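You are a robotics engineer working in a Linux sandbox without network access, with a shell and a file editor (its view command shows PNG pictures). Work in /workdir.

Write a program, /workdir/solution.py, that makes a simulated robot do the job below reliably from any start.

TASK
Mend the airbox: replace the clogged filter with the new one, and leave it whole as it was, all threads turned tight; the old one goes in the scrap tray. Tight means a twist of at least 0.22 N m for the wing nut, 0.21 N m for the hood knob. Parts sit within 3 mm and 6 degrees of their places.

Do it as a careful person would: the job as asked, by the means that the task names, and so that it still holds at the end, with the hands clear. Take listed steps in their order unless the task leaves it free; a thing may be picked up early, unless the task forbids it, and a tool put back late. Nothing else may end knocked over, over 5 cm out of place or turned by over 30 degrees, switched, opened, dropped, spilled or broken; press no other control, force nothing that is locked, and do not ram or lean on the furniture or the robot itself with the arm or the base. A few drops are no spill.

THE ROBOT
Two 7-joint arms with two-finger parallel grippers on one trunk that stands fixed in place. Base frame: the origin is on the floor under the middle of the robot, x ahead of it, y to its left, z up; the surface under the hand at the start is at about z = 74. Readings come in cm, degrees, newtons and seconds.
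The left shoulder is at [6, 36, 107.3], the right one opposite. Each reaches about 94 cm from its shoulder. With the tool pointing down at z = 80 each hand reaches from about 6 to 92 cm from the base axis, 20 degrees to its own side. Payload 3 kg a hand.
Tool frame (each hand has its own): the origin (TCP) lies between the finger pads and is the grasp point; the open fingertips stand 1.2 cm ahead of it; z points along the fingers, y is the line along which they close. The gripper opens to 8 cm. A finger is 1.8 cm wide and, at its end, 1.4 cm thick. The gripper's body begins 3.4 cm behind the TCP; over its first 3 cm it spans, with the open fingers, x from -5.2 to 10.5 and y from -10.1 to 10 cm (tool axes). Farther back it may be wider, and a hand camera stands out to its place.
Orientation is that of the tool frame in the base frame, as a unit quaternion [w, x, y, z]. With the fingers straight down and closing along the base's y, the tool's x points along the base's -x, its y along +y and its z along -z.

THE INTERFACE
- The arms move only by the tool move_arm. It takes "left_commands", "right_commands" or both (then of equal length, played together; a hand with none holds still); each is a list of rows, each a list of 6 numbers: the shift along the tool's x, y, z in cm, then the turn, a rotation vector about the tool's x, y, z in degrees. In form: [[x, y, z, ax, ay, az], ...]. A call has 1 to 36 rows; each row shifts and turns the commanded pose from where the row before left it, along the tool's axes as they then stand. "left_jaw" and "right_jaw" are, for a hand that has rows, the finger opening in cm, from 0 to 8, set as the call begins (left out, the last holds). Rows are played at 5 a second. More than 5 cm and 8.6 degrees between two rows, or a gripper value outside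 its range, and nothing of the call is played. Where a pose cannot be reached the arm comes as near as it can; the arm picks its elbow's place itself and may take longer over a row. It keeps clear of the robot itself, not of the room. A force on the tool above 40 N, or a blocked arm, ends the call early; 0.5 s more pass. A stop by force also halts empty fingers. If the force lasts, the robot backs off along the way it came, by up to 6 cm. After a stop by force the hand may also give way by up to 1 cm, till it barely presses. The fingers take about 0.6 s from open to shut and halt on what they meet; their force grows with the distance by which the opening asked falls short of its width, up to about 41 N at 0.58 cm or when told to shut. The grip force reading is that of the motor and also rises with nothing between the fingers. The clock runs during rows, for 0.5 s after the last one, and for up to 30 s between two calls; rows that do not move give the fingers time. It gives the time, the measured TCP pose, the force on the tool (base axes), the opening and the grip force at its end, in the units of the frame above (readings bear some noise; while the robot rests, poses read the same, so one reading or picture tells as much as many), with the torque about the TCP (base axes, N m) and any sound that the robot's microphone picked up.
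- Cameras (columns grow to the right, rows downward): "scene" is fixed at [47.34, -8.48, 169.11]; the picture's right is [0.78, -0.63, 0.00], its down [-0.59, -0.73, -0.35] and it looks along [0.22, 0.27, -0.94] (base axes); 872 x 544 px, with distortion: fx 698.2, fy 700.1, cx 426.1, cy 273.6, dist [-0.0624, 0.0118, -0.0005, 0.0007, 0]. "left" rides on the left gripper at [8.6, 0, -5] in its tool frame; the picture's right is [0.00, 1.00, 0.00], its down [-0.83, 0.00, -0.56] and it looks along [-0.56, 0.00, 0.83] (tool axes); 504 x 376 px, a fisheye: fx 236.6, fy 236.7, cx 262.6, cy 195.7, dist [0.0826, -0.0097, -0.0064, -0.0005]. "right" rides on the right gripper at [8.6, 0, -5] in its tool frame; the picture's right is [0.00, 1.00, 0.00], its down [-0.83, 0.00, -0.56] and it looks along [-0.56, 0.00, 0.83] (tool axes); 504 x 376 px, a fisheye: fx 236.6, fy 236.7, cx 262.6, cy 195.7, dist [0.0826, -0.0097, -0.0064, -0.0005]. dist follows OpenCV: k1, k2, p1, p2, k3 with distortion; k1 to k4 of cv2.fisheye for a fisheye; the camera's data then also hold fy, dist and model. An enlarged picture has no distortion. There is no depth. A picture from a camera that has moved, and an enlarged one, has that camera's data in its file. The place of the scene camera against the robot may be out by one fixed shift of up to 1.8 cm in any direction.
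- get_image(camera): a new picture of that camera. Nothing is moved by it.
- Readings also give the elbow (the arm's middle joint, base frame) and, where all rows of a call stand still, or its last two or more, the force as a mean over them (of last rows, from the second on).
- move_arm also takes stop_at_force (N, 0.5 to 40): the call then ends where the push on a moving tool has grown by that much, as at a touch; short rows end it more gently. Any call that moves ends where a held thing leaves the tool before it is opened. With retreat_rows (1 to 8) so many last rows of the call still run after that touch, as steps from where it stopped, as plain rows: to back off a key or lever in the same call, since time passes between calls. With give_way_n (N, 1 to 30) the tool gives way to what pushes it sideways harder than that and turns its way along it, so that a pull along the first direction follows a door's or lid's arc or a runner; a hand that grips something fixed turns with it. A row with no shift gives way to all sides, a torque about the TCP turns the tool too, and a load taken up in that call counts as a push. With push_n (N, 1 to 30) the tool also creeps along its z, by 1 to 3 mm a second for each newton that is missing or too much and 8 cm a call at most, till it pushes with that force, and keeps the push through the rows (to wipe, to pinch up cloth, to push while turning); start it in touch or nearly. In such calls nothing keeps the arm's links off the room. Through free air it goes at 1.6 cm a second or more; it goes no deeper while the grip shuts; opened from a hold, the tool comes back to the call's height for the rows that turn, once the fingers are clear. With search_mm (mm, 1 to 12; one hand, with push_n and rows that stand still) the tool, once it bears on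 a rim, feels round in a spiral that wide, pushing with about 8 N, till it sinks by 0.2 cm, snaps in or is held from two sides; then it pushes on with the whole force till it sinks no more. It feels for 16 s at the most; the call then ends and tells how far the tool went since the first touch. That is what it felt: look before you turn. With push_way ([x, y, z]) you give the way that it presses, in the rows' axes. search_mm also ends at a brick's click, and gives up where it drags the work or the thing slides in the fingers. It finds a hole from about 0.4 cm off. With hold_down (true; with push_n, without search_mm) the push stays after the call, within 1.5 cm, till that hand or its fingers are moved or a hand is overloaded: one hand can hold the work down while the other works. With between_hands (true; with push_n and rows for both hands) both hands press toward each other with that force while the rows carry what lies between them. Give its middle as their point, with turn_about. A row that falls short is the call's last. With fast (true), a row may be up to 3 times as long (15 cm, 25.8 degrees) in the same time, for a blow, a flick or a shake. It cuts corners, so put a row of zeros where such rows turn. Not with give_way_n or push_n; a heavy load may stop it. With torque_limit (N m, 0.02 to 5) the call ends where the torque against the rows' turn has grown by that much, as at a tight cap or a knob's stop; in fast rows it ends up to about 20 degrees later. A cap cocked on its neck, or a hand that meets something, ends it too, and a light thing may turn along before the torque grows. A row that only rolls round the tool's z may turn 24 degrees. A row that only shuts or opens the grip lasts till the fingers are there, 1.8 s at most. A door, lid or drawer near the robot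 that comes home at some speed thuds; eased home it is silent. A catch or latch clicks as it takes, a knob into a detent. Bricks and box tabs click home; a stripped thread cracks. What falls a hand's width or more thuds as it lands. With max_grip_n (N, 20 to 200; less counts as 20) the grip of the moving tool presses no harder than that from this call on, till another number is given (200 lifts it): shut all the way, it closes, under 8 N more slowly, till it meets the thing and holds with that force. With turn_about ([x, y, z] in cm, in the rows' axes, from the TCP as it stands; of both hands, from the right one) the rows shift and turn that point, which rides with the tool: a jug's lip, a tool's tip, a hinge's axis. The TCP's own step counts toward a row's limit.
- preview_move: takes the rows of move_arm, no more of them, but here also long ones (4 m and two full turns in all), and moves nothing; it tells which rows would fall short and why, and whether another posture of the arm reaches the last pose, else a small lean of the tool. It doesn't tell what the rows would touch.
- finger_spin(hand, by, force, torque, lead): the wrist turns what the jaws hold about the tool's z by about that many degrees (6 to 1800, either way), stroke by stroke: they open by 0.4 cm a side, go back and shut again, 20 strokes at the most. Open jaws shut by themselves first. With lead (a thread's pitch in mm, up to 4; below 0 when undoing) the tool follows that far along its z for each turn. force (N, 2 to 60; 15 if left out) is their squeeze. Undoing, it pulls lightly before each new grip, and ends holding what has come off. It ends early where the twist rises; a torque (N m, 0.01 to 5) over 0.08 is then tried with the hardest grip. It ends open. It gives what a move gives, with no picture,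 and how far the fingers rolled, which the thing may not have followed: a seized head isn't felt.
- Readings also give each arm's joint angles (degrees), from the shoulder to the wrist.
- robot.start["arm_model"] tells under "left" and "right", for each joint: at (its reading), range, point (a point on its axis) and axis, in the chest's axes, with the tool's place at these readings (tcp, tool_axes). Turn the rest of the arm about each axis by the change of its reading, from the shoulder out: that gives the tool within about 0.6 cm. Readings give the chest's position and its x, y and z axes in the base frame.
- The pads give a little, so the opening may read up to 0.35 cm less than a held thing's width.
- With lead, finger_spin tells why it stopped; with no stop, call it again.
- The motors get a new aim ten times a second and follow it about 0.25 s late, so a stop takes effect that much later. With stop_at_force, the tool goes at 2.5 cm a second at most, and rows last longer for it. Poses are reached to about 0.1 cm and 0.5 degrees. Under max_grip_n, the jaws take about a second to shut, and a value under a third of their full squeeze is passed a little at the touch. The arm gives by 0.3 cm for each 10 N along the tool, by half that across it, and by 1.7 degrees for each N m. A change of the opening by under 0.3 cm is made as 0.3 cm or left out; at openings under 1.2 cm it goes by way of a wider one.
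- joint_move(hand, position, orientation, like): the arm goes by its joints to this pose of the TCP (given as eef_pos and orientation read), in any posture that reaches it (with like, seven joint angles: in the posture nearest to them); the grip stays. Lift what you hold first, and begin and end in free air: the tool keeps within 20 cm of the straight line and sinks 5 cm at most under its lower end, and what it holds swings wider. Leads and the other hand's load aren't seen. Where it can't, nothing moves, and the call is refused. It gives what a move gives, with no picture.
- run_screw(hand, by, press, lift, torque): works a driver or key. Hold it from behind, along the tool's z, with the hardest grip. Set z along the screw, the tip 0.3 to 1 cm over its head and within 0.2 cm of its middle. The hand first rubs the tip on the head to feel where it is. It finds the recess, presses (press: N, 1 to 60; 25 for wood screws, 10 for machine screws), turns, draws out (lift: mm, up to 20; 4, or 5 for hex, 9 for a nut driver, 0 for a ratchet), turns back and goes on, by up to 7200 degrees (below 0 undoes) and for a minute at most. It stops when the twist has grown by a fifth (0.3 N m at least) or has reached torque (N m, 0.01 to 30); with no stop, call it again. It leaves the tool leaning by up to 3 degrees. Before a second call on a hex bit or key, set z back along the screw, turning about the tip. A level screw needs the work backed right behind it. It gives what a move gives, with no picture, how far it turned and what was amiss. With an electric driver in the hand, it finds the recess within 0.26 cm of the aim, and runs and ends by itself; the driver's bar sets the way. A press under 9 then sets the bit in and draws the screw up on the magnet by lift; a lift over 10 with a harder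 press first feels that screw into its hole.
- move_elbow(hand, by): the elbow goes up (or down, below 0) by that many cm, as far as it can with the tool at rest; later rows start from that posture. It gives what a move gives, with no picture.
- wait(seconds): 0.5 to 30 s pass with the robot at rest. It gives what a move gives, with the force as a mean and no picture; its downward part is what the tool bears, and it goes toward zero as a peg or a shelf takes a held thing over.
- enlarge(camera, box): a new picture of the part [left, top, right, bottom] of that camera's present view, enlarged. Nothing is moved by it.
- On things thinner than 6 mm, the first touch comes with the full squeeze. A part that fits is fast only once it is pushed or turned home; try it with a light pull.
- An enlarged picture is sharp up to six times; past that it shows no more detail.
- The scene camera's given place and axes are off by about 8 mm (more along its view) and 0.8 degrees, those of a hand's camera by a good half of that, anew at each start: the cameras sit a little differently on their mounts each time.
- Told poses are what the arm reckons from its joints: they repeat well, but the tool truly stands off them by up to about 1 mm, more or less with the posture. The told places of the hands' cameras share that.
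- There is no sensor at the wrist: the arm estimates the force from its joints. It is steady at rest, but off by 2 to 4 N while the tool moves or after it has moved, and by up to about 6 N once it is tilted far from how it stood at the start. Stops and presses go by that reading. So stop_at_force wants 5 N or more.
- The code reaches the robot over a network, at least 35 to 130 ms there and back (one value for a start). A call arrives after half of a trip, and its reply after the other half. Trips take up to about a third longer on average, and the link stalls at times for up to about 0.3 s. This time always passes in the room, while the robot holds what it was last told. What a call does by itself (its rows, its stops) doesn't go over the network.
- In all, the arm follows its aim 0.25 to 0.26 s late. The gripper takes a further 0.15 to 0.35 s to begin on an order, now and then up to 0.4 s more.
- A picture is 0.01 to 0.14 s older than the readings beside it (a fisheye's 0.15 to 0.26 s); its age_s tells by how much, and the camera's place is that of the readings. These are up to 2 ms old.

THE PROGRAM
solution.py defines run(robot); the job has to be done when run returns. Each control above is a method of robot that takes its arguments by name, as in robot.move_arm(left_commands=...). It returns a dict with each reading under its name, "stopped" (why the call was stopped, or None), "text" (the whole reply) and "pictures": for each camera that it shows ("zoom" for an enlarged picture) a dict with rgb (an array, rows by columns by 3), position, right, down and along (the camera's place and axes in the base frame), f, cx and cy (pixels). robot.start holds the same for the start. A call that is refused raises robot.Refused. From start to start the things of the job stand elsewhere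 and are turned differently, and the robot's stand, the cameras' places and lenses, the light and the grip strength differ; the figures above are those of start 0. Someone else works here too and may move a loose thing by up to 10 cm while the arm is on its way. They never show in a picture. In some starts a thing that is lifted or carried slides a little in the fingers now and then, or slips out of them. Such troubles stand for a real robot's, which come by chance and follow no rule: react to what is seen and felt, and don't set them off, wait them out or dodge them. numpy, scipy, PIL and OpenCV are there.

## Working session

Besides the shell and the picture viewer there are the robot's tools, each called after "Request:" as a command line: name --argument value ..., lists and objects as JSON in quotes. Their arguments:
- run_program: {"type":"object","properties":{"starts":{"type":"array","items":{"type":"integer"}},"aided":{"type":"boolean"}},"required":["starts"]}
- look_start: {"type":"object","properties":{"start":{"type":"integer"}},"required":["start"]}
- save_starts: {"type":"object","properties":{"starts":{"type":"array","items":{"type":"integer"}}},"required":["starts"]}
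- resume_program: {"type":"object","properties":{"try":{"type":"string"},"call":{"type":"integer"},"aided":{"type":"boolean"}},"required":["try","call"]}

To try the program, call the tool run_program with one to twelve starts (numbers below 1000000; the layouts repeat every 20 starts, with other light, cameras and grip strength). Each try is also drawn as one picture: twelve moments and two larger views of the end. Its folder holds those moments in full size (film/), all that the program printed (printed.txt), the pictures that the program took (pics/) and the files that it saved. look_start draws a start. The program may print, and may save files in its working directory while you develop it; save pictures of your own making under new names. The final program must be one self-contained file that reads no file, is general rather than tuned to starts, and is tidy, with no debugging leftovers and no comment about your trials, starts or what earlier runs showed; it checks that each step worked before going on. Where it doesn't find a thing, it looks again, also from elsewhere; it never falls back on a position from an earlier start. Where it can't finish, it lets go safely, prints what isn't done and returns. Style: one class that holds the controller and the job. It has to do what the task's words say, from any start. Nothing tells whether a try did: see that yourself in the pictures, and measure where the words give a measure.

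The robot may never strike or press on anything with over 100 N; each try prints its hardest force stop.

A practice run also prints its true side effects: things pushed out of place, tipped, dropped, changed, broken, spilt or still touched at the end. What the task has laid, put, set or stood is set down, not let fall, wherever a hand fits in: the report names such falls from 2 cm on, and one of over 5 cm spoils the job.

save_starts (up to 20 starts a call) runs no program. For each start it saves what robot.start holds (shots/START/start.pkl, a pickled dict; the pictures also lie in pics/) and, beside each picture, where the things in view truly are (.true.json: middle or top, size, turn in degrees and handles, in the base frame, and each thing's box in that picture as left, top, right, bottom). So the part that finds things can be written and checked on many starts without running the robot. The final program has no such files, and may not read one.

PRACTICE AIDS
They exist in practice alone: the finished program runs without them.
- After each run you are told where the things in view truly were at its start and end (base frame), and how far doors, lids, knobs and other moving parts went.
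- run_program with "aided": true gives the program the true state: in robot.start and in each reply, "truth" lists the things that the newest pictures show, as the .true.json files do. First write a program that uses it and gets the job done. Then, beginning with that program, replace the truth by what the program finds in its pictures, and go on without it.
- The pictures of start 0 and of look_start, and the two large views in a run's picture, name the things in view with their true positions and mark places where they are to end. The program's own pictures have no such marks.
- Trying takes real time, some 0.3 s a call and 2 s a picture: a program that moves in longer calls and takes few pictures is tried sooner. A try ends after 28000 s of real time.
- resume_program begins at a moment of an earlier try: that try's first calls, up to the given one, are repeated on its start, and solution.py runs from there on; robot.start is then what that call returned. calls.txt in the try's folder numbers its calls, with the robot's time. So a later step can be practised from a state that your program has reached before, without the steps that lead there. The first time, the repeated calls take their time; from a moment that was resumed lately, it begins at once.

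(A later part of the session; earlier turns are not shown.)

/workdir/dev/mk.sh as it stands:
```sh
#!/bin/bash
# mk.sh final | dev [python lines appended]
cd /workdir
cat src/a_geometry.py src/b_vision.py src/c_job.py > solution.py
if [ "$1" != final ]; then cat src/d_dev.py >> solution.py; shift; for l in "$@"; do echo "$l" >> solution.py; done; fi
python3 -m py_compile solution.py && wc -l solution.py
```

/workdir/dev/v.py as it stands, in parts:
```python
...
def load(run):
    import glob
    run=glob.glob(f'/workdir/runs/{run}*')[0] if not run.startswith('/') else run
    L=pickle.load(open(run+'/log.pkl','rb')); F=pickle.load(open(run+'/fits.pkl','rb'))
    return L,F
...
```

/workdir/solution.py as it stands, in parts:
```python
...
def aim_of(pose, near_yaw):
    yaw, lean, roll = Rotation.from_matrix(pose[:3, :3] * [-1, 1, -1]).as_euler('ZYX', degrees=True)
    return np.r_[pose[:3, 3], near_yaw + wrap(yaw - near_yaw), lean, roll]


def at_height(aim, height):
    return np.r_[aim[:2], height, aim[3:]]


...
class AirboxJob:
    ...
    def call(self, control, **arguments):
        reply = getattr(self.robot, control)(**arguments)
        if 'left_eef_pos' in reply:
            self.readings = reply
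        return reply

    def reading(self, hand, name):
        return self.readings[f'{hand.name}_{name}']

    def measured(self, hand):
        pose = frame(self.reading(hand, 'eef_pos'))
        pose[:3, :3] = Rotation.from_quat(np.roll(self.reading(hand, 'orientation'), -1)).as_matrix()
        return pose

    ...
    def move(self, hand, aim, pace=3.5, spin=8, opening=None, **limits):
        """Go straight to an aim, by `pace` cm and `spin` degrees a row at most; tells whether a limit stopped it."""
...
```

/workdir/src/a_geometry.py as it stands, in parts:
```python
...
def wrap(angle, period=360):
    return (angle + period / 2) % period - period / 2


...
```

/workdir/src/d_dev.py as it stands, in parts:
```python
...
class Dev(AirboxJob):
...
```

```bash
cd /workdir; cat > /tmp/t.py <<'E'
exec(open('/workdir/dev/v.py').read())
for run in ['026_start16','026_start3','026_start10','023_start5','020_start7']:
    try: L,F=load(run)
    except Exception as e: print(run,e); continue
    print(run); last={}
    for i,e in enumerate(L):
        b=e['truth'].get('airbox base')
        if not b: continue
        row={}
        for n in ['airbox base','new filter','filter retaining plate','red airbox hood']:
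            t=e['truth'].get(n)
            if t and np.hypot(t['centre'][0]-b['centre'][0],t['centre'][1]-b['centre'][1])<1: row[n[-6:]]=(t['centre'][0],t['centre'][1],round(wrap(t['yaw']+90,180)))
        if row!=last: print(' ',i,e['tag'],row); last=row
E
python3 /tmp/t.py | cut -c1-200
```

```text
026_start16
  0 sight_hood<survey {'x base': (65.0, 0.0, 0), 'x hood': (65.0, 0.0, 0)}
  22 look<comes_free {'x base': (65.1, 0.0, 0), 'x hood': (65.1, 0.0, 1)}
  23 look<comes_free {'x base': (65.0, 0.0, 0), 'x hood': (65.1, 0.0, 1)}
  28 look<views {'x base': (65.0, 0.0, 0), ' plate': (65.1, 0.0, 1), 'x hood': (65.1, 0.0, 1)}
  30 look<check_hold {'x base': (65.0, 0.0, 0), ' plate': (65.1, 0.0, 1)}
  35 look<views {'x base': (65.0, 0.0, 0), ' plate': (65.0, -0.1, 0)}
  37 look<comes_free {'x base': (65.1, 0.0, 0), ' plate': (65.1, 0.0, -1)}
  38 look<comes_free {'x base': (65.1, 0.0, 0), ' plate': (65.0, 0.0, -1)}
  45 look<check_hold {'x base': (65.1, 0.0, 0)}
  63 look<check_hold {'x base': (65.1, 0.0, 0), 'filter': (65.1, 0.1, -2)}
  64 look<check_hold {'x base': (65.1, 0.0, 0), 'filter': (65.0, -0.3, -2)}
  65 look<views {'x base': (65.1, 0.0, 0), 'filter': (65.1, -0.1, -1)}
  89 look<check_hold {'x base': (65.1, 0.0, 0), 'filter': (65.1, -0.1, -1), ' plate': (65.1, 0.2, -1)}
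  90 look<views {'x base': (65.1, 0.0, 0), 'filter': (65.1, -0.1, -1), ' plate': (65.1, -0.1, -1)}
  96 look<views {'x base': (65.0, 0.0, 0), 'filter': (65.1, 0.1, -1), ' plate': (65.0, 0.0, -1)}
  100 look<views {'x base': (65.0, 0.0, -1), 'filter': (65.1, 0.1, 0), ' plate': (65.0, 0.0, 0)}
  107 look<check_hold {'x base': (65.0, 0.0, -1), 'filter': (65.1, 0.1, 0), ' plate': (65.0, 0.0, 0), 'x hood': (65.0, 0.0, 1)}
  131 look<views {'x base': (65.0, 0.0, -1), 'filter': (65.0, 0.1, 0), ' plate': (65.0, 0.0, 0), 'x hood': (65.0, 0.1, 2)}
026_start3
  0 sight_hood<survey {'x base': (70.0, 5.0, 0), 'x hood': (70.0, 5.0, 0)}
  22 look<comes_free {'x base': (70.0, 5.1, 1), 'x hood': (69.9, 5.1, 1)}
  23 look<comes_free {'x base': (70.0, 5.1, 1), ' plate': (69.9, 5.0, 0), 'x hood': (69.9, 5.1, 1)}
  30 look<check_hold {'x base': (70.0, 5.1, 1), ' plate': (69.9, 5.0, 0)}
  35 look<views {'x base': (70.0, 5.0, 0), ' plate': (69.9, 4.9, -1)}
  37 look<comes_free {'x base': (69.9, 5.0, 0), ' plate': (69.8, 5.1, -2)}
  38 look<comes_free {'x base': (69.9, 5.0, 0), ' plate': (69.9, 5.1, -1)}
  45 look<check_hold {'x base': (69.9, 5.0, 0)}
  63 look<check_hold {'x base': (69.9, 5.0, 0), 'filter': (70.0, 5.1, 0)}
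  64 look<views {'x base': (69.9, 5.0, 0), 'filter': (70.1, 5.1, 0)}
  84 look<check_hold {'x base': (69.9, 5.0, 0), 'filter': (70.1, 5.1, 0), ' plate': (70.0, 5.0, 0)}
  85 look<views {'x base': (69.9, 5.1, 0), 'filter': (70.0, 5.1, 0), ' plate': (69.9, 5.1, -1)}
  91 look<views {'x base': (70.0, 5.1, 0), 'filter': (70.0, 4.9, 0), ' plate': (70.0, 5.1, 0)}
  95 look<views {'x base': (70.0, 5.0, -1), 'filter': (70.0, 5.0, 0), ' plate': (70.1, 5.0, -1)}
  100 look<check_hold {'x base': (70.0, 5.0, -1), 'filter': (70.0, 5.0, 0), ' plate': (70.1, 5.0, -1), 'x hood': (70.1, 4.9, 1)}
  101 look<views {'x base': (70.0, 5.0, -1), 'filter': (70.0, 5.0, 0), ' plate': (70.1, 5.0, -1), 'x hood': (70.1, 5.0, 1)}
  108 look<check_hold {'x base': (70.0, 5.0, -1), 'filter': (70.0, 5.0, 0), ' plate': (70.1, 5.0, 0), 'x hood': (70.1, 5.0, 1)}
  114 look<views {'x base': (70.0, 5.0, -1), 'filter': (70.0, 5.0, 0), ' plate': (70.1, 5.0, -1), 'x hood': (69.9, 5.1, 1)}
026_start10
  0 sight_hood<survey {'x base': (60.0, 10.0, 0), 'x hood': (60.0, 10.0, 0)}
  22 look<comes_free {'x base': (59.9, 10.0, 0), 'x hood': (60.0, 10.0, -1)}
  23 look<comes_free {'x base': (60.0, 10.0, 0), 'x hood': (60.0, 9.9, -1)}
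  27 look<views {'x base': (60.0, 10.0, 0), ' plate': (59.9, 10.0, 0), 'x hood': (60.0, 9.9, -1)}
  30 look<check_hold {'x base': (60.0, 10.0, 0), ' plate': (59.9, 10.0, 0)}
  35 look<views {'x base': (60.0, 10.0, -1), ' plate': (60.1, 10.0, -2)}
  37 look<comes_free {'x base': (59.9, 10.0, 0), ' plate': (59.9, 10.0, -1)}
  45 look<check_hold {'x base': (60.0, 10.0, 0)}
  63 look<check_hold {'x base': (60.0, 10.0, 0), 'filter': (59.8, 10.0, 1)}
  64 look<views {'x base': (60.0, 10.0, 0), 'filter': (59.9, 10.0, 1)}
  69 look<check_hold {'x base': (60.0, 10.0, 0), 'filter': (59.9, 10.0, 1), ' plate': (59.8, 9.9, 0)}
  70 look<views {'x base': (59.9, 10.0, 0), 'filter': (59.8, 10.0, 0), ' plate': (59.9, 9.9, 0)}
  76 look<views {'x base': (60.0, 10.0, 0), 'filter': (59.9, 10.1, 0), ' plate': (60.0, 10.1, 2)}
  80 look<views {'x base': (60.0, 10.0, -1), 'filter': (60.0, 10.0, -2), ' plate': (59.9, 10.0, -2)}
  85 look<check_hold {'x base': (60.0, 10.0, -1), 'filter': (60.0, 10.0, -2), ' plate': (59.9, 10.0, -2), 'x hood': (59.9, 9.7, 2)}
  86 look<check_hold {'x base': (60.0, 10.0, -1), 'filter': (60.0, 10.0, -1), ' plate': (59.9, 10.0, -1), 'x hood': (60.0, 9.8, 1)}
  88 look<check_hold {'x base': (60.0, 10.0, -1), 'filter': (60.1, 10.0, -1), ' plate': (59.9, 10.0, -1), 'x hood': (60.2, 9.8, 1)}
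  89 look<check_hold {'x base': (60.0, 10.0, 0), 'filter': (60.0, 10.0, -1), ' plate': (59.9, 10.0, -1), 'x hood': (59.9, 9.7, 1)}
  90 look<views {'x base': (60.0, 10.0, 0), 'filter': (60.0, 10.0, -1), ' plate': (59.9, 10.0, -1), 'x hood': (60.0, 10.0, 1)}
  105 look<views {'x base': (60.0, 10.0, 0), 'filter': (60.0, 10.0, -1), ' plate': (59.9, 9.9, -1), 'x hood': (60.0, 10.0, 1)}
  112 look<views {'x base': (60.0, 10.0, -1), 'filter': (60.0, 10.0, -2), ' plate': (59.9, 9.9, -1), 'x hood': (60.0, 9.9, -4)}
023_start5 [Errno 2] No such file or directory: '/workdir/runs/023_start5/log.pkl'
020_start7 [Errno 2] No such file or directory: '/workdir/runs/020_start7/fits.pkl'
```

```bash
cd /workdir; sed -n 118,140p runs/026_start16/calls.txt | cut -c1-220; sed -n 1,3p runs/026_start16/calls.txt | cut -c1-200; grep -E "^1[23][0-9] " runs/026_start16/moves.txt | cut -c1-200; cat solution.py | head -60
```

```text
118 268.4 s move_arm
119 269.5 s move_arm
120 276.1 s move_arm
121 277.8 s move_arm
122 280.9 s move_arm
123 281.8 s move_arm
124 282.9 s wait
125 283.0 s enlarge
126 284.7 s move_arm
127 285.8 s wait
128 285.9 s enlarge
129 287.1 s move_arm
130 292.8 s move_arm
131 297.6 s move_arm
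132 298.7 s wait
133 298.9 s enlarge
134 299.9 s move_arm
135 301.7 s move_arm
136 305.4 s move_arm
137 306.6 s move_arm
138 308.8 s move_arm
139 312.4 s move_arm
140 315.9 s move_arm
1 1.1 s wait
2 1.2 s get_image
3 3.3 s move_arm
120 right grip_to_turn False d [   0.    0.   -0. -240.    0.    0.] e [-0.    0.04  0.02] [ 0.03 -0.25  0.18]  [-1.0, 0.9, -0.4] 77.6
122 right twist True d [  0.   0.   0. 240.   0.   0.] e [ 0.09 -0.03  0.01] [-0.09 -0.13 -0.19]  [-0.3, 2.1, 1.5] -144.4
123 right comes_free True d [0. 0. 0. 0. 0. 0.] e [ 0.06 -0.   -0.01] [-0.09 -0.13 -0.08]  [-0.5, 1.3, 1.6] -144.2
126 right comes_free True d [0.  0.  0.5 0.  0.  0. ] e [ 0.04 -0.02 -0.04] [-0.11 -0.02 -0.08]  [-0.4, 1.7, 1.3] -144.4
129 right lift True d [0.   0.   1.16 0.   0.   0.  ] e [ 0.03 -0.02  0.01] [-0.23 -0.04 -0.08]  [-2.0, 0.5, 1.4] -144.7
130 right travel True d [ -11.46    2.52   -0.   -198.38   -0.25   -0.03] e [ 0.03 -0.06  0.01] [-0.03 -0.44 -0.26]  [0.7, 1.8, 1.0] 47.4
131 right travel True d [  0.    -0.   -10.28   0.     0.     0.  ] e [ 0.04 -0.07 -0.09] [ 0.09 -0.32  0.08]  [-1.6, 1.5, 1.5] 52.3
134 right place True d [ 0.11  0.02  0.   -0.14  0.59  0.15] e [ 0.05 -0.03 -0.1 ] [-0.11 -0.33 -0.06]  [-1.1, 1.7, 1.9] 51.4
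135 right place True d [ 0.    0.   -2.16  0.    0.    0.  ] e [ 0.09 -0.08 -0.04] [-0.11 -0.33 -0.06]  [-0.7, 1.8, 1.9] 52.0
136 right place True d [ 0.   0.  -2.4  0.   0.   0. ] e [0. 0. 0.] [ 0. -0. -0.] stop [0.8, 2.1, 1.2] 52.5
138 right rise False d [ 0.    0.   14.03  0.    0.    0.  ] e [ 0.01  0.01 -0.06] [ 0. -0. -0.]  [-0.1, 3.8, -0.2] 47.3
139 right park False d [-13.84 -47.39  17.09   0.11  -0.    -0.23] e [0.06 0.07 0.13] [-0.12  0.   -0.12]  [-1.7, 1.1, 1.1] -12.7
"""Replace the clogged filter of an airbox.

Each thing is a small polygon model whose outline is fitted to enlarged pictures of the hand cameras. Every step
begins by looking where its part is, and is repeated until the part is seen where it belongs.

Lengths are in cm and angles in degrees. A pose is a 4 x 4 matrix; the origin of a thing is the middle of its foot.
An aim is (x, y, z, yaw, lean, roll) of a tool: with all angles zero it points down with its camera toward the
robot, and a lean above zero raises the camera. InterruptedError ends one attempt at a step, RuntimeError the job.
"""
import itertools
from types import SimpleNamespace

import cv2
import numpy as np
from numpy.linalg import inv, norm
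from scipy.optimize import least_squares
from scipy.spatial import ConvexHull
from scipy.spatial.transform import Rotation


# Poses

def frame(position=(0, 0, 0), yaw=0, pitch=0, roll=0):
    pose = np.eye(4)
    pose[:3, :3] = Rotation.from_euler('ZYX', [yaw, pitch, roll], degrees=True).as_matrix()
    pose[:3, 3] = position
    return pose


def nudge(change):
    """The pose for a shift and a rotation vector."""
    pose = np.eye(4)
    pose[:3, :3] = Rotation.from_rotvec(change[3:], degrees=True).as_matrix()
    pose[:3, 3] = change[:3]
    return pose


def offset(start, end):
    """The shift and rotation vector from one pose to another, in the axes of the first."""
    step = inv(start) @ end
    return np.r_[step[:3, 3], Rotation.from_matrix(step[:3, :3]).as_rotvec(degrees=True)]


def changed(pose, pivot, change):
    """A pose, shifted and turned in the axes of a pivot."""
    return pivot @ nudge(change) @ inv(pivot) @ pose


def apply(pose, points):
    return points @ pose[:3, :3].T + pose[:3, 3]


def wrap(angle, period=360):
    return (angle + period / 2) % period - period / 2


def yaw_of(pose):
    return np.degrees(np.arctan2(pose[1, 0], pose[0, 0]))
```

```bash
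cd /workdir; cat > dev/x1.py <<'E'
RESUME='/workdir/runs/026_start16/state_0064.pkl'
def run(robot):
    s=Dev(robot); h=s.right
    s.readings=robot.start
    h.ordered=s.measured(h); h.aim=aim_of(h.ordered,198)
    def tr():
        s.call('wait',seconds=0.5); r=s.call('get_image',camera='right')
        k=s.truth['hood knob']; b=s.truth.get('airbox base',{})
        return k['centre'],k['foot_top_z'][0],k['tilt'],b.get('centre')
    def settle():
        for _ in range(3):
            if norm(s.measured(h)[:3,3]-h.aim[:3])>0.05:
                h.ordered=s.measured(h); s.move(h,h.aim)
    s.move(h,np.array([65.1,-0.09,91.0,0,0,0])); settle()
    print('start',s.measured(h)[:3,3],tr())
    offs=[(0,0),(-.1,0),(-.2,0),(-.3,0),(-.4,0),(.1,0),(.2,0),(.3,0),(-.1,.1),(-.1,.2),(-.1,.3),(-.1,.4),(-.1,-.1),(-.1,-.2),(-.1,-.3)]
    for dx,dy in offs:
        a=np.array([65.1+dx,-0.09+dy,90.5,0,0,0]); s.move(h,a,pace=.5); settle()
        p0=s.measured(h)[:3,3]
        s.move(h,at_height(a,88.9),pace=.15,stop_at_force=6); p1=s.measured(h)[:3,3]; f1=s.reading(h,'wrist_force'); t1=tr()
        s.move(h,at_height(h.aim,88.9),pace=.1,stop_at_force=12); p2=s.measured(h)[:3,3]; f2=s.reading(h,'wrist_force'); t2=tr()
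        print((dx,dy),p0,'|',p1,f1,t1,'|',p2,f2,t2,flush=True)
        s.move(h,at_height(h.aim,90.5),pace=.3)
    for dx,dy in [(.3,0),(-.1,.4),(-.1,.05),(-.5,-.2)]:
        a=np.array([65.1+dx,-0.09+dy,90.5,0,0,0]); s.move(h,a,pace=.5); settle()
        s.move(h,at_height(a,88.9),pace=.15,stop_at_force=6); p1=s.measured(h)[:3,3]; t0=s.readings['t']
        r=s.call('move_arm',right_commands=[[0]*6]*3,push_n=6,search_mm=5)
        print('search',(dx,dy),p1,'->',s.measured(h)[:3,3],s.readings['t']-t0,r['stopped'],tr()); print(r['text'][:700],flush=True)
        h.ordered=s.measured(h); h.aim=aim_of(h.ordered,0)
        s.move(h,at_height(h.aim,90.5),pace=.3)
E
dev/mk.sh dev; cat dev/x1.py >> solution.py
```

```text
1192 solution.py
```

Request:
resume_program --try "026_start16" --call 129 --aided true

```text
start 16: the program ran to its end; ended at 568 s after 191 calls; force stops 0; side effects: air knob is still touched; picture: runs/029_start16/film.png
truly, at the start (base frame, cm): new filter middle [60.0, -15.2, 77.7], turned -34.0 degrees; red airbox hood middle [65.0, 0.0, 83.5], turned -90.0 degrees; hood knob middle [65.0, 0.0, 88.4], turned -90.0 degrees; scrap tray top [67.5, 21.5, 75.8], turned -90.0 degrees; scrap tray middle [67.5, 21.5, 76.8], turned -90.0 degrees; airbox base middle [65.0, 0.0, 81.9], turned -90.0 degrees; airbox board middle [60.5, 0.0, 75.2], turned -90.0 degrees
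truly, at the end (base frame, cm): new filter middle [60.0, -15.2, 77.7], turned -34.0 degrees; red airbox hood middle [64.9, 0.1, 83.5], turned -89.0 degrees; hood knob middle [65.0, 0.1, 89.8], turned -67.0 degrees; scrap tray top [67.5, 21.5, 75.8], turned -90.0 degrees; airbox base middle [65.0, 0.0, 81.9], turned -90.0 degrees; airbox board middle [60.5, 0.0, 75.2], turned -90.0 degrees; airbox leaflet middle [90.0, 0.5, 87.3], turned -83.0 degrees; scrap tray middle [67.5, 21.5, 76.8], turned -90.0 degrees
(-0.1, 0.4) [64.99  0.3  89.85] -> [65.14  0.19 89.44] 17.299999999999955 None ([65.0, 0.2, 88.9], 88.0, 1, [65.0, 0.2, 81.9])
t: 513.8
left_eef_pos: [39.97, 44.89, 108.01]
left_orientation: [0.0, 0.002, 1.0, -0.003]
left_wrist_force: [1.2, 1.7, 0.7]
left_mean force: [1.21, 1.64, 0.87]
left_torque: [-0.32, 0.29, -0.02]
left_grip_width: 8.01
left_grip_force: 0.1
left_joint angles: [-141.0, 52.6, 134.5, 148.9, -35.3, 76.5, 16.5]
left_elbow: [-7.09, 54.19, 131.09]
right_eef_pos: [65.14, 0.19, 89.44]
right_orientation: [-0.012, 0.007, 1.0, -0.009]
right_wrist_force: [-2.5, -1.2, 6.6]
right_mean force: [-0.27, 0.62, 6.52]
right_torque: [-0.47, 0.23, -0.03]
right_grip_width: 2.83
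right_grip_force: 39.3
right_joint angles: [19.4, 38.4, 14.7, 90.1, -11.3, 54.6, 38.7]
right_elbow: [29.69, -25.4, 127.11]
right joints allow a 
search (-0.1, 0.05) [65.02 -0.06 89.67] -> [65.52 -0.08 89.44] 17.200000000000045 None ([65.4, 0.0, 88.9], 88.0, 1, [65.2, 0.0, 82.0])
t: 539.7
left_eef_pos: [39.97, 44.91, 108.0]
left_orientation: [0.0, 0.002, 1.0, -0.003]
left_wrist_force: [0.5, 2.0, 0.7]
left_mean force: [0.64, 1.75, 0.58]
left_torque: [-0.29, 0.18, -0.03]
left_grip_width: 8.01
left_grip_force: 0.1
left_joint angles: [-140.9, 52.6, 134.5, 148.9, -35.4, 76.6, 16.6]
left_elbow: [-7.09, 54.19, 131.09]
right_eef_pos: [65.52, -0.08, 89.44]
right_orientation: [-0.007, 0.002, 1.0, 0.003]
right_wrist_force: [-5.6, 7.1, 5.6]
right_mean force: [-0.83, 0.74, 6.79]
right_torque: [-0.21, -0.1, 0.07]
right_grip_width: 2.83
right_grip_force: 39.3
right_joint angles: [18.9, 38.1, 14.6, 90.9, -10.4, 52.9, 37.1]
right_elbow: [29.72, -25.69, 127.19]
right joints allow a tu
search (-0.5, -0.2) [64.63 -0.32 89.81] -> [65.16 -0.05 89.37] 17.200000000000045 None ([65.0, 0.0, 88.9], 88.0, 0, [65.0, 0.0, 81.9])
t: 565.6
left_eef_pos: [39.97, 44.9, 108.0]
left_orientation: [0.0, 0.002, 1.0, -0.003]
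left_wrist_force: [1.2, 2.2, 0.0]
left_mean force: [1.2, 2.18, 0.68]
left_torque: [-0.33, 0.23, -0.02]
left_grip_width: 8.01
left_grip_force: 0.1
left_joint angles: [-140.8, 52.7, 134.4, 148.9, -35.5, 76.6, 16.6]
left_elbow: [-7.09, 54.21, 130.98]
right_eef_pos: [65.16, -0.05, 89.37]
right_orientation: [-0.001, 0.003, 1.0, -0.002]
right_wrist_force: [-2.4, -0.4, 5.3]
right_mean force: [-1.65, 1.55, 6.96]
right_torque: [-0.37, -0.21, -0.1]
right_grip_width: 2.83
right_grip_force: 39.1
right_joint angles: [19.8, 37.4, 13.7, 92.2, -10.7, 51.9, 37.8]
right_elbow: [29.4, -25.51, 127.5]
right joints allow a tur
```

```bash
cd /workdir; grep -E "^\(|^start|^search" runs/029_start16/printed.txt | cut -c1-260
```

```text
start [65.09 -0.12 90.98] ([64.9, 0.0, 90.4], 89.5, 0, [65.0, 0.0, 81.9])
(0, 0) [65.11 -0.1  90.54] | [65.14 -0.08 89.42] [1.0, 1.2, 1.0] ([65.0, 0.0, 88.9], 88.0, 0, [65.0, 0.0, 81.9]) | [65.16 -0.07 89.42] [-1.9, -0.6, 9.9] ([65.0, 0.0, 88.9], 88.0, 0, [65.0, 0.0, 81.9])
(-0.1, 0) [65.03 -0.17 90.5 ] | [65.1  -0.13 89.43] [-0.7, 1.9, 2.4] ([64.9, 0.0, 88.9], 88.0, 0, [64.9, 0.0, 81.9]) | [65.11 -0.12 89.43] [-0.8, 1.4, 11.5] ([64.9, 0.0, 88.9], 88.0, 0, [64.9, 0.0, 81.9])
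(-0.2, 0) [64.85 -0.15 90.51] | [64.96 -0.12 89.71] [0.8, 1.1, 1.6] ([64.7, -0.1, 89.2], 88.3, 0, [64.9, 0.0, 81.9]) | [64.9  -0.13 89.46] [1.3, 1.1, 0.9] ([64.7, 0.0, 88.9], 88.0, 1, [64.9, 0.0, 81.9])
(-0.3, 0) [64.78 -0.11 90.53] | [64.81 -0.06 89.85] [-0.3, 0.7, 1.9] ([64.7, 0.0, 89.3], 88.4, 1, [65.0, 0.0, 81.9]) | [64.84 -0.05 89.85] [0.1, 0.9, 2.4] ([64.6, 0.0, 89.3], 88.4, 1, [65.0, 0.0, 81.9])
(-0.4, 0) [64.73 -0.17 90.57] | [64.73 -0.12 89.86] [0.4, 0.8, 1.3] ([64.6, 0.0, 89.3], 88.4, 1, [65.0, 0.0, 81.9]) | [64.81 -0.08 89.86] [-1.6, 1.1, 0.8] ([64.6, 0.0, 89.3], 88.4, 1, [65.0, 0.0, 81.9])
(0.1, 0) [65.15 -0.15 90.53] | [65.12 -0.11 89.41] [-1.9, -0.8, 0.9] ([64.9, 0.0, 88.9], 88.0, 1, [65.0, 0.0, 81.9]) | [65.2  -0.1  89.43] [-5.0, -3.0, 10.1] ([65.0, 0.0, 88.9], 88.0, 0, [65.0, 0.0, 81.9])
(0.2, 0) [65.29 -0.07 90.53] | [65.36 -0.08 89.77] [-2.1, 1.8, 1.3] ([65.2, 0.0, 89.2], 88.3, 0, [65.0, 0.0, 81.9]) | [65.44 -0.08 89.74] [-3.3, 2.8, 2.1] ([65.3, 0.0, 89.2], 88.3, 0, [65.1, 0.0, 81.9])
(0.3, 0) [65.31 -0.08 90.6 ] | [65.34 -0.05 89.72] [0.5, 1.9, 2.5] ([65.2, 0.0, 89.2], 88.3, 0, [65.0, 0.0, 81.9]) | [65.37 -0.05 89.72] [0.1, 1.8, 2.0] ([65.2, 0.0, 89.2], 88.3, 0, [65.1, 0.0, 81.9])
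(-0.1, 0.1) [65.02 -0.   90.49] | [65.15  0.02 89.71] [-1.1, 1.0, 1.5] ([64.9, 0.1, 89.2], 88.3, 0, [65.0, 0.0, 81.9]) | [65.08  0.02 89.43] [-1.3, 1.1, -3.3] ([64.9, 0.1, 89.1], 88.2, 0, [65.0, 0.1, 81.9])
(-0.1, 0.2) [65.03  0.07 90.5 ] | [65.13  0.   89.43] [-2.3, -0.4, 2.9] ([64.9, 0.1, 88.9], 88.0, 0, [64.9, 0.1, 81.9]) | [65.11  0.07 89.43] [-2.9, -3.4, 12.9] ([64.9, 0.1, 88.9], 88.0, 0, [65.0, 0.1, 81.9])
(-0.1, 0.3) [64.98  0.26 90.55] | [64.99  0.23 89.83] [-0.4, 0.6, 2.2] ([64.8, 0.3, 89.3], 88.4, 0, [65.0, 0.0, 81.9]) | [65.02  0.26 89.83] [0.0, 1.1, 2.2] ([64.8, 0.3, 89.3], 88.4, 0, [65.0, 0.0, 81.9])
(-0.1, 0.4) [65.    0.37 90.56] | [65.02  0.38 89.83] [-0.2, 1.7, 0.8] ([64.9, 0.5, 89.3], 88.4, 0, [65.0, 0.0, 81.9]) | [65.08  0.41 89.83] [-1.1, 0.9, 0.3] ([64.8, 0.5, 89.3], 88.4, 0, [65.0, 0.0, 81.9])
(-0.1, -0.1) [64.96 -0.19 90.52] | [65.05 -0.11 89.71] [-0.6, 2.0, -0.2] ([64.8, -0.1, 89.2], 88.2, 0, [64.9, 0.0, 81.9]) | [65.08 -0.09 89.44] [0.0, 6.0, 11.6] ([64.9, 0.0, 88.9], 88.0, 0, [64.9, 0.0, 81.9])
(-0.1, -0.2) [65.01 -0.19 90.53] | [64.99 -0.2  89.72] [0.4, 2.9, 2.7] ([64.8, -0.1, 89.2], 88.3, 0, [65.0, 0.0, 81.9]) | [65.08 -0.13 89.43] [1.5, 3.0, 10.4] ([64.9, 0.0, 88.9], 88.0, 0, [64.9, 0.0, 81.9])
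(-0.1, -0.3) [64.98 -0.42 90.49] | [65.05 -0.41 89.85] [-0.8, -0.2, 2.3] ([64.9, -0.3, 89.3], 88.4, 0, [65.0, 0.0, 81.9]) | [65.1  -0.37 89.85] [-0.9, -1.1, 2.4] ([64.8, -0.3, 89.3], 88.4, 0, [65.0, 0.0, 81.9])
search (0.3, 0) [65.34 -0.09 89.81] -> [65.8  -0.42 89.54] 17.19999999999999 None ([65.6, -0.3, 89.0], 88.0, 3, [65.3, -0.2, 82.1])
search (-0.1, 0.4) [64.99  0.3  89.85] -> [65.14  0.19 89.44] 17.299999999999955 None ([65.0, 0.2, 88.9], 88.0, 1, [65.0, 0.2, 81.9])
search (-0.1, 0.05) [65.02 -0.06 89.67] -> [65.52 -0.08 89.44] 17.200000000000045 None ([65.4, 0.0, 88.9], 88.0, 1, [65.2, 0.0, 82.0])
search (-0.5, -0.2) [64.63 -0.32 89.81] -> [65.16 -0.05 89.37] 17.200000000000045 None ([65.0, 0.0, 88.9], 88.0, 0, [65.0, 0.0, 81.9])
```

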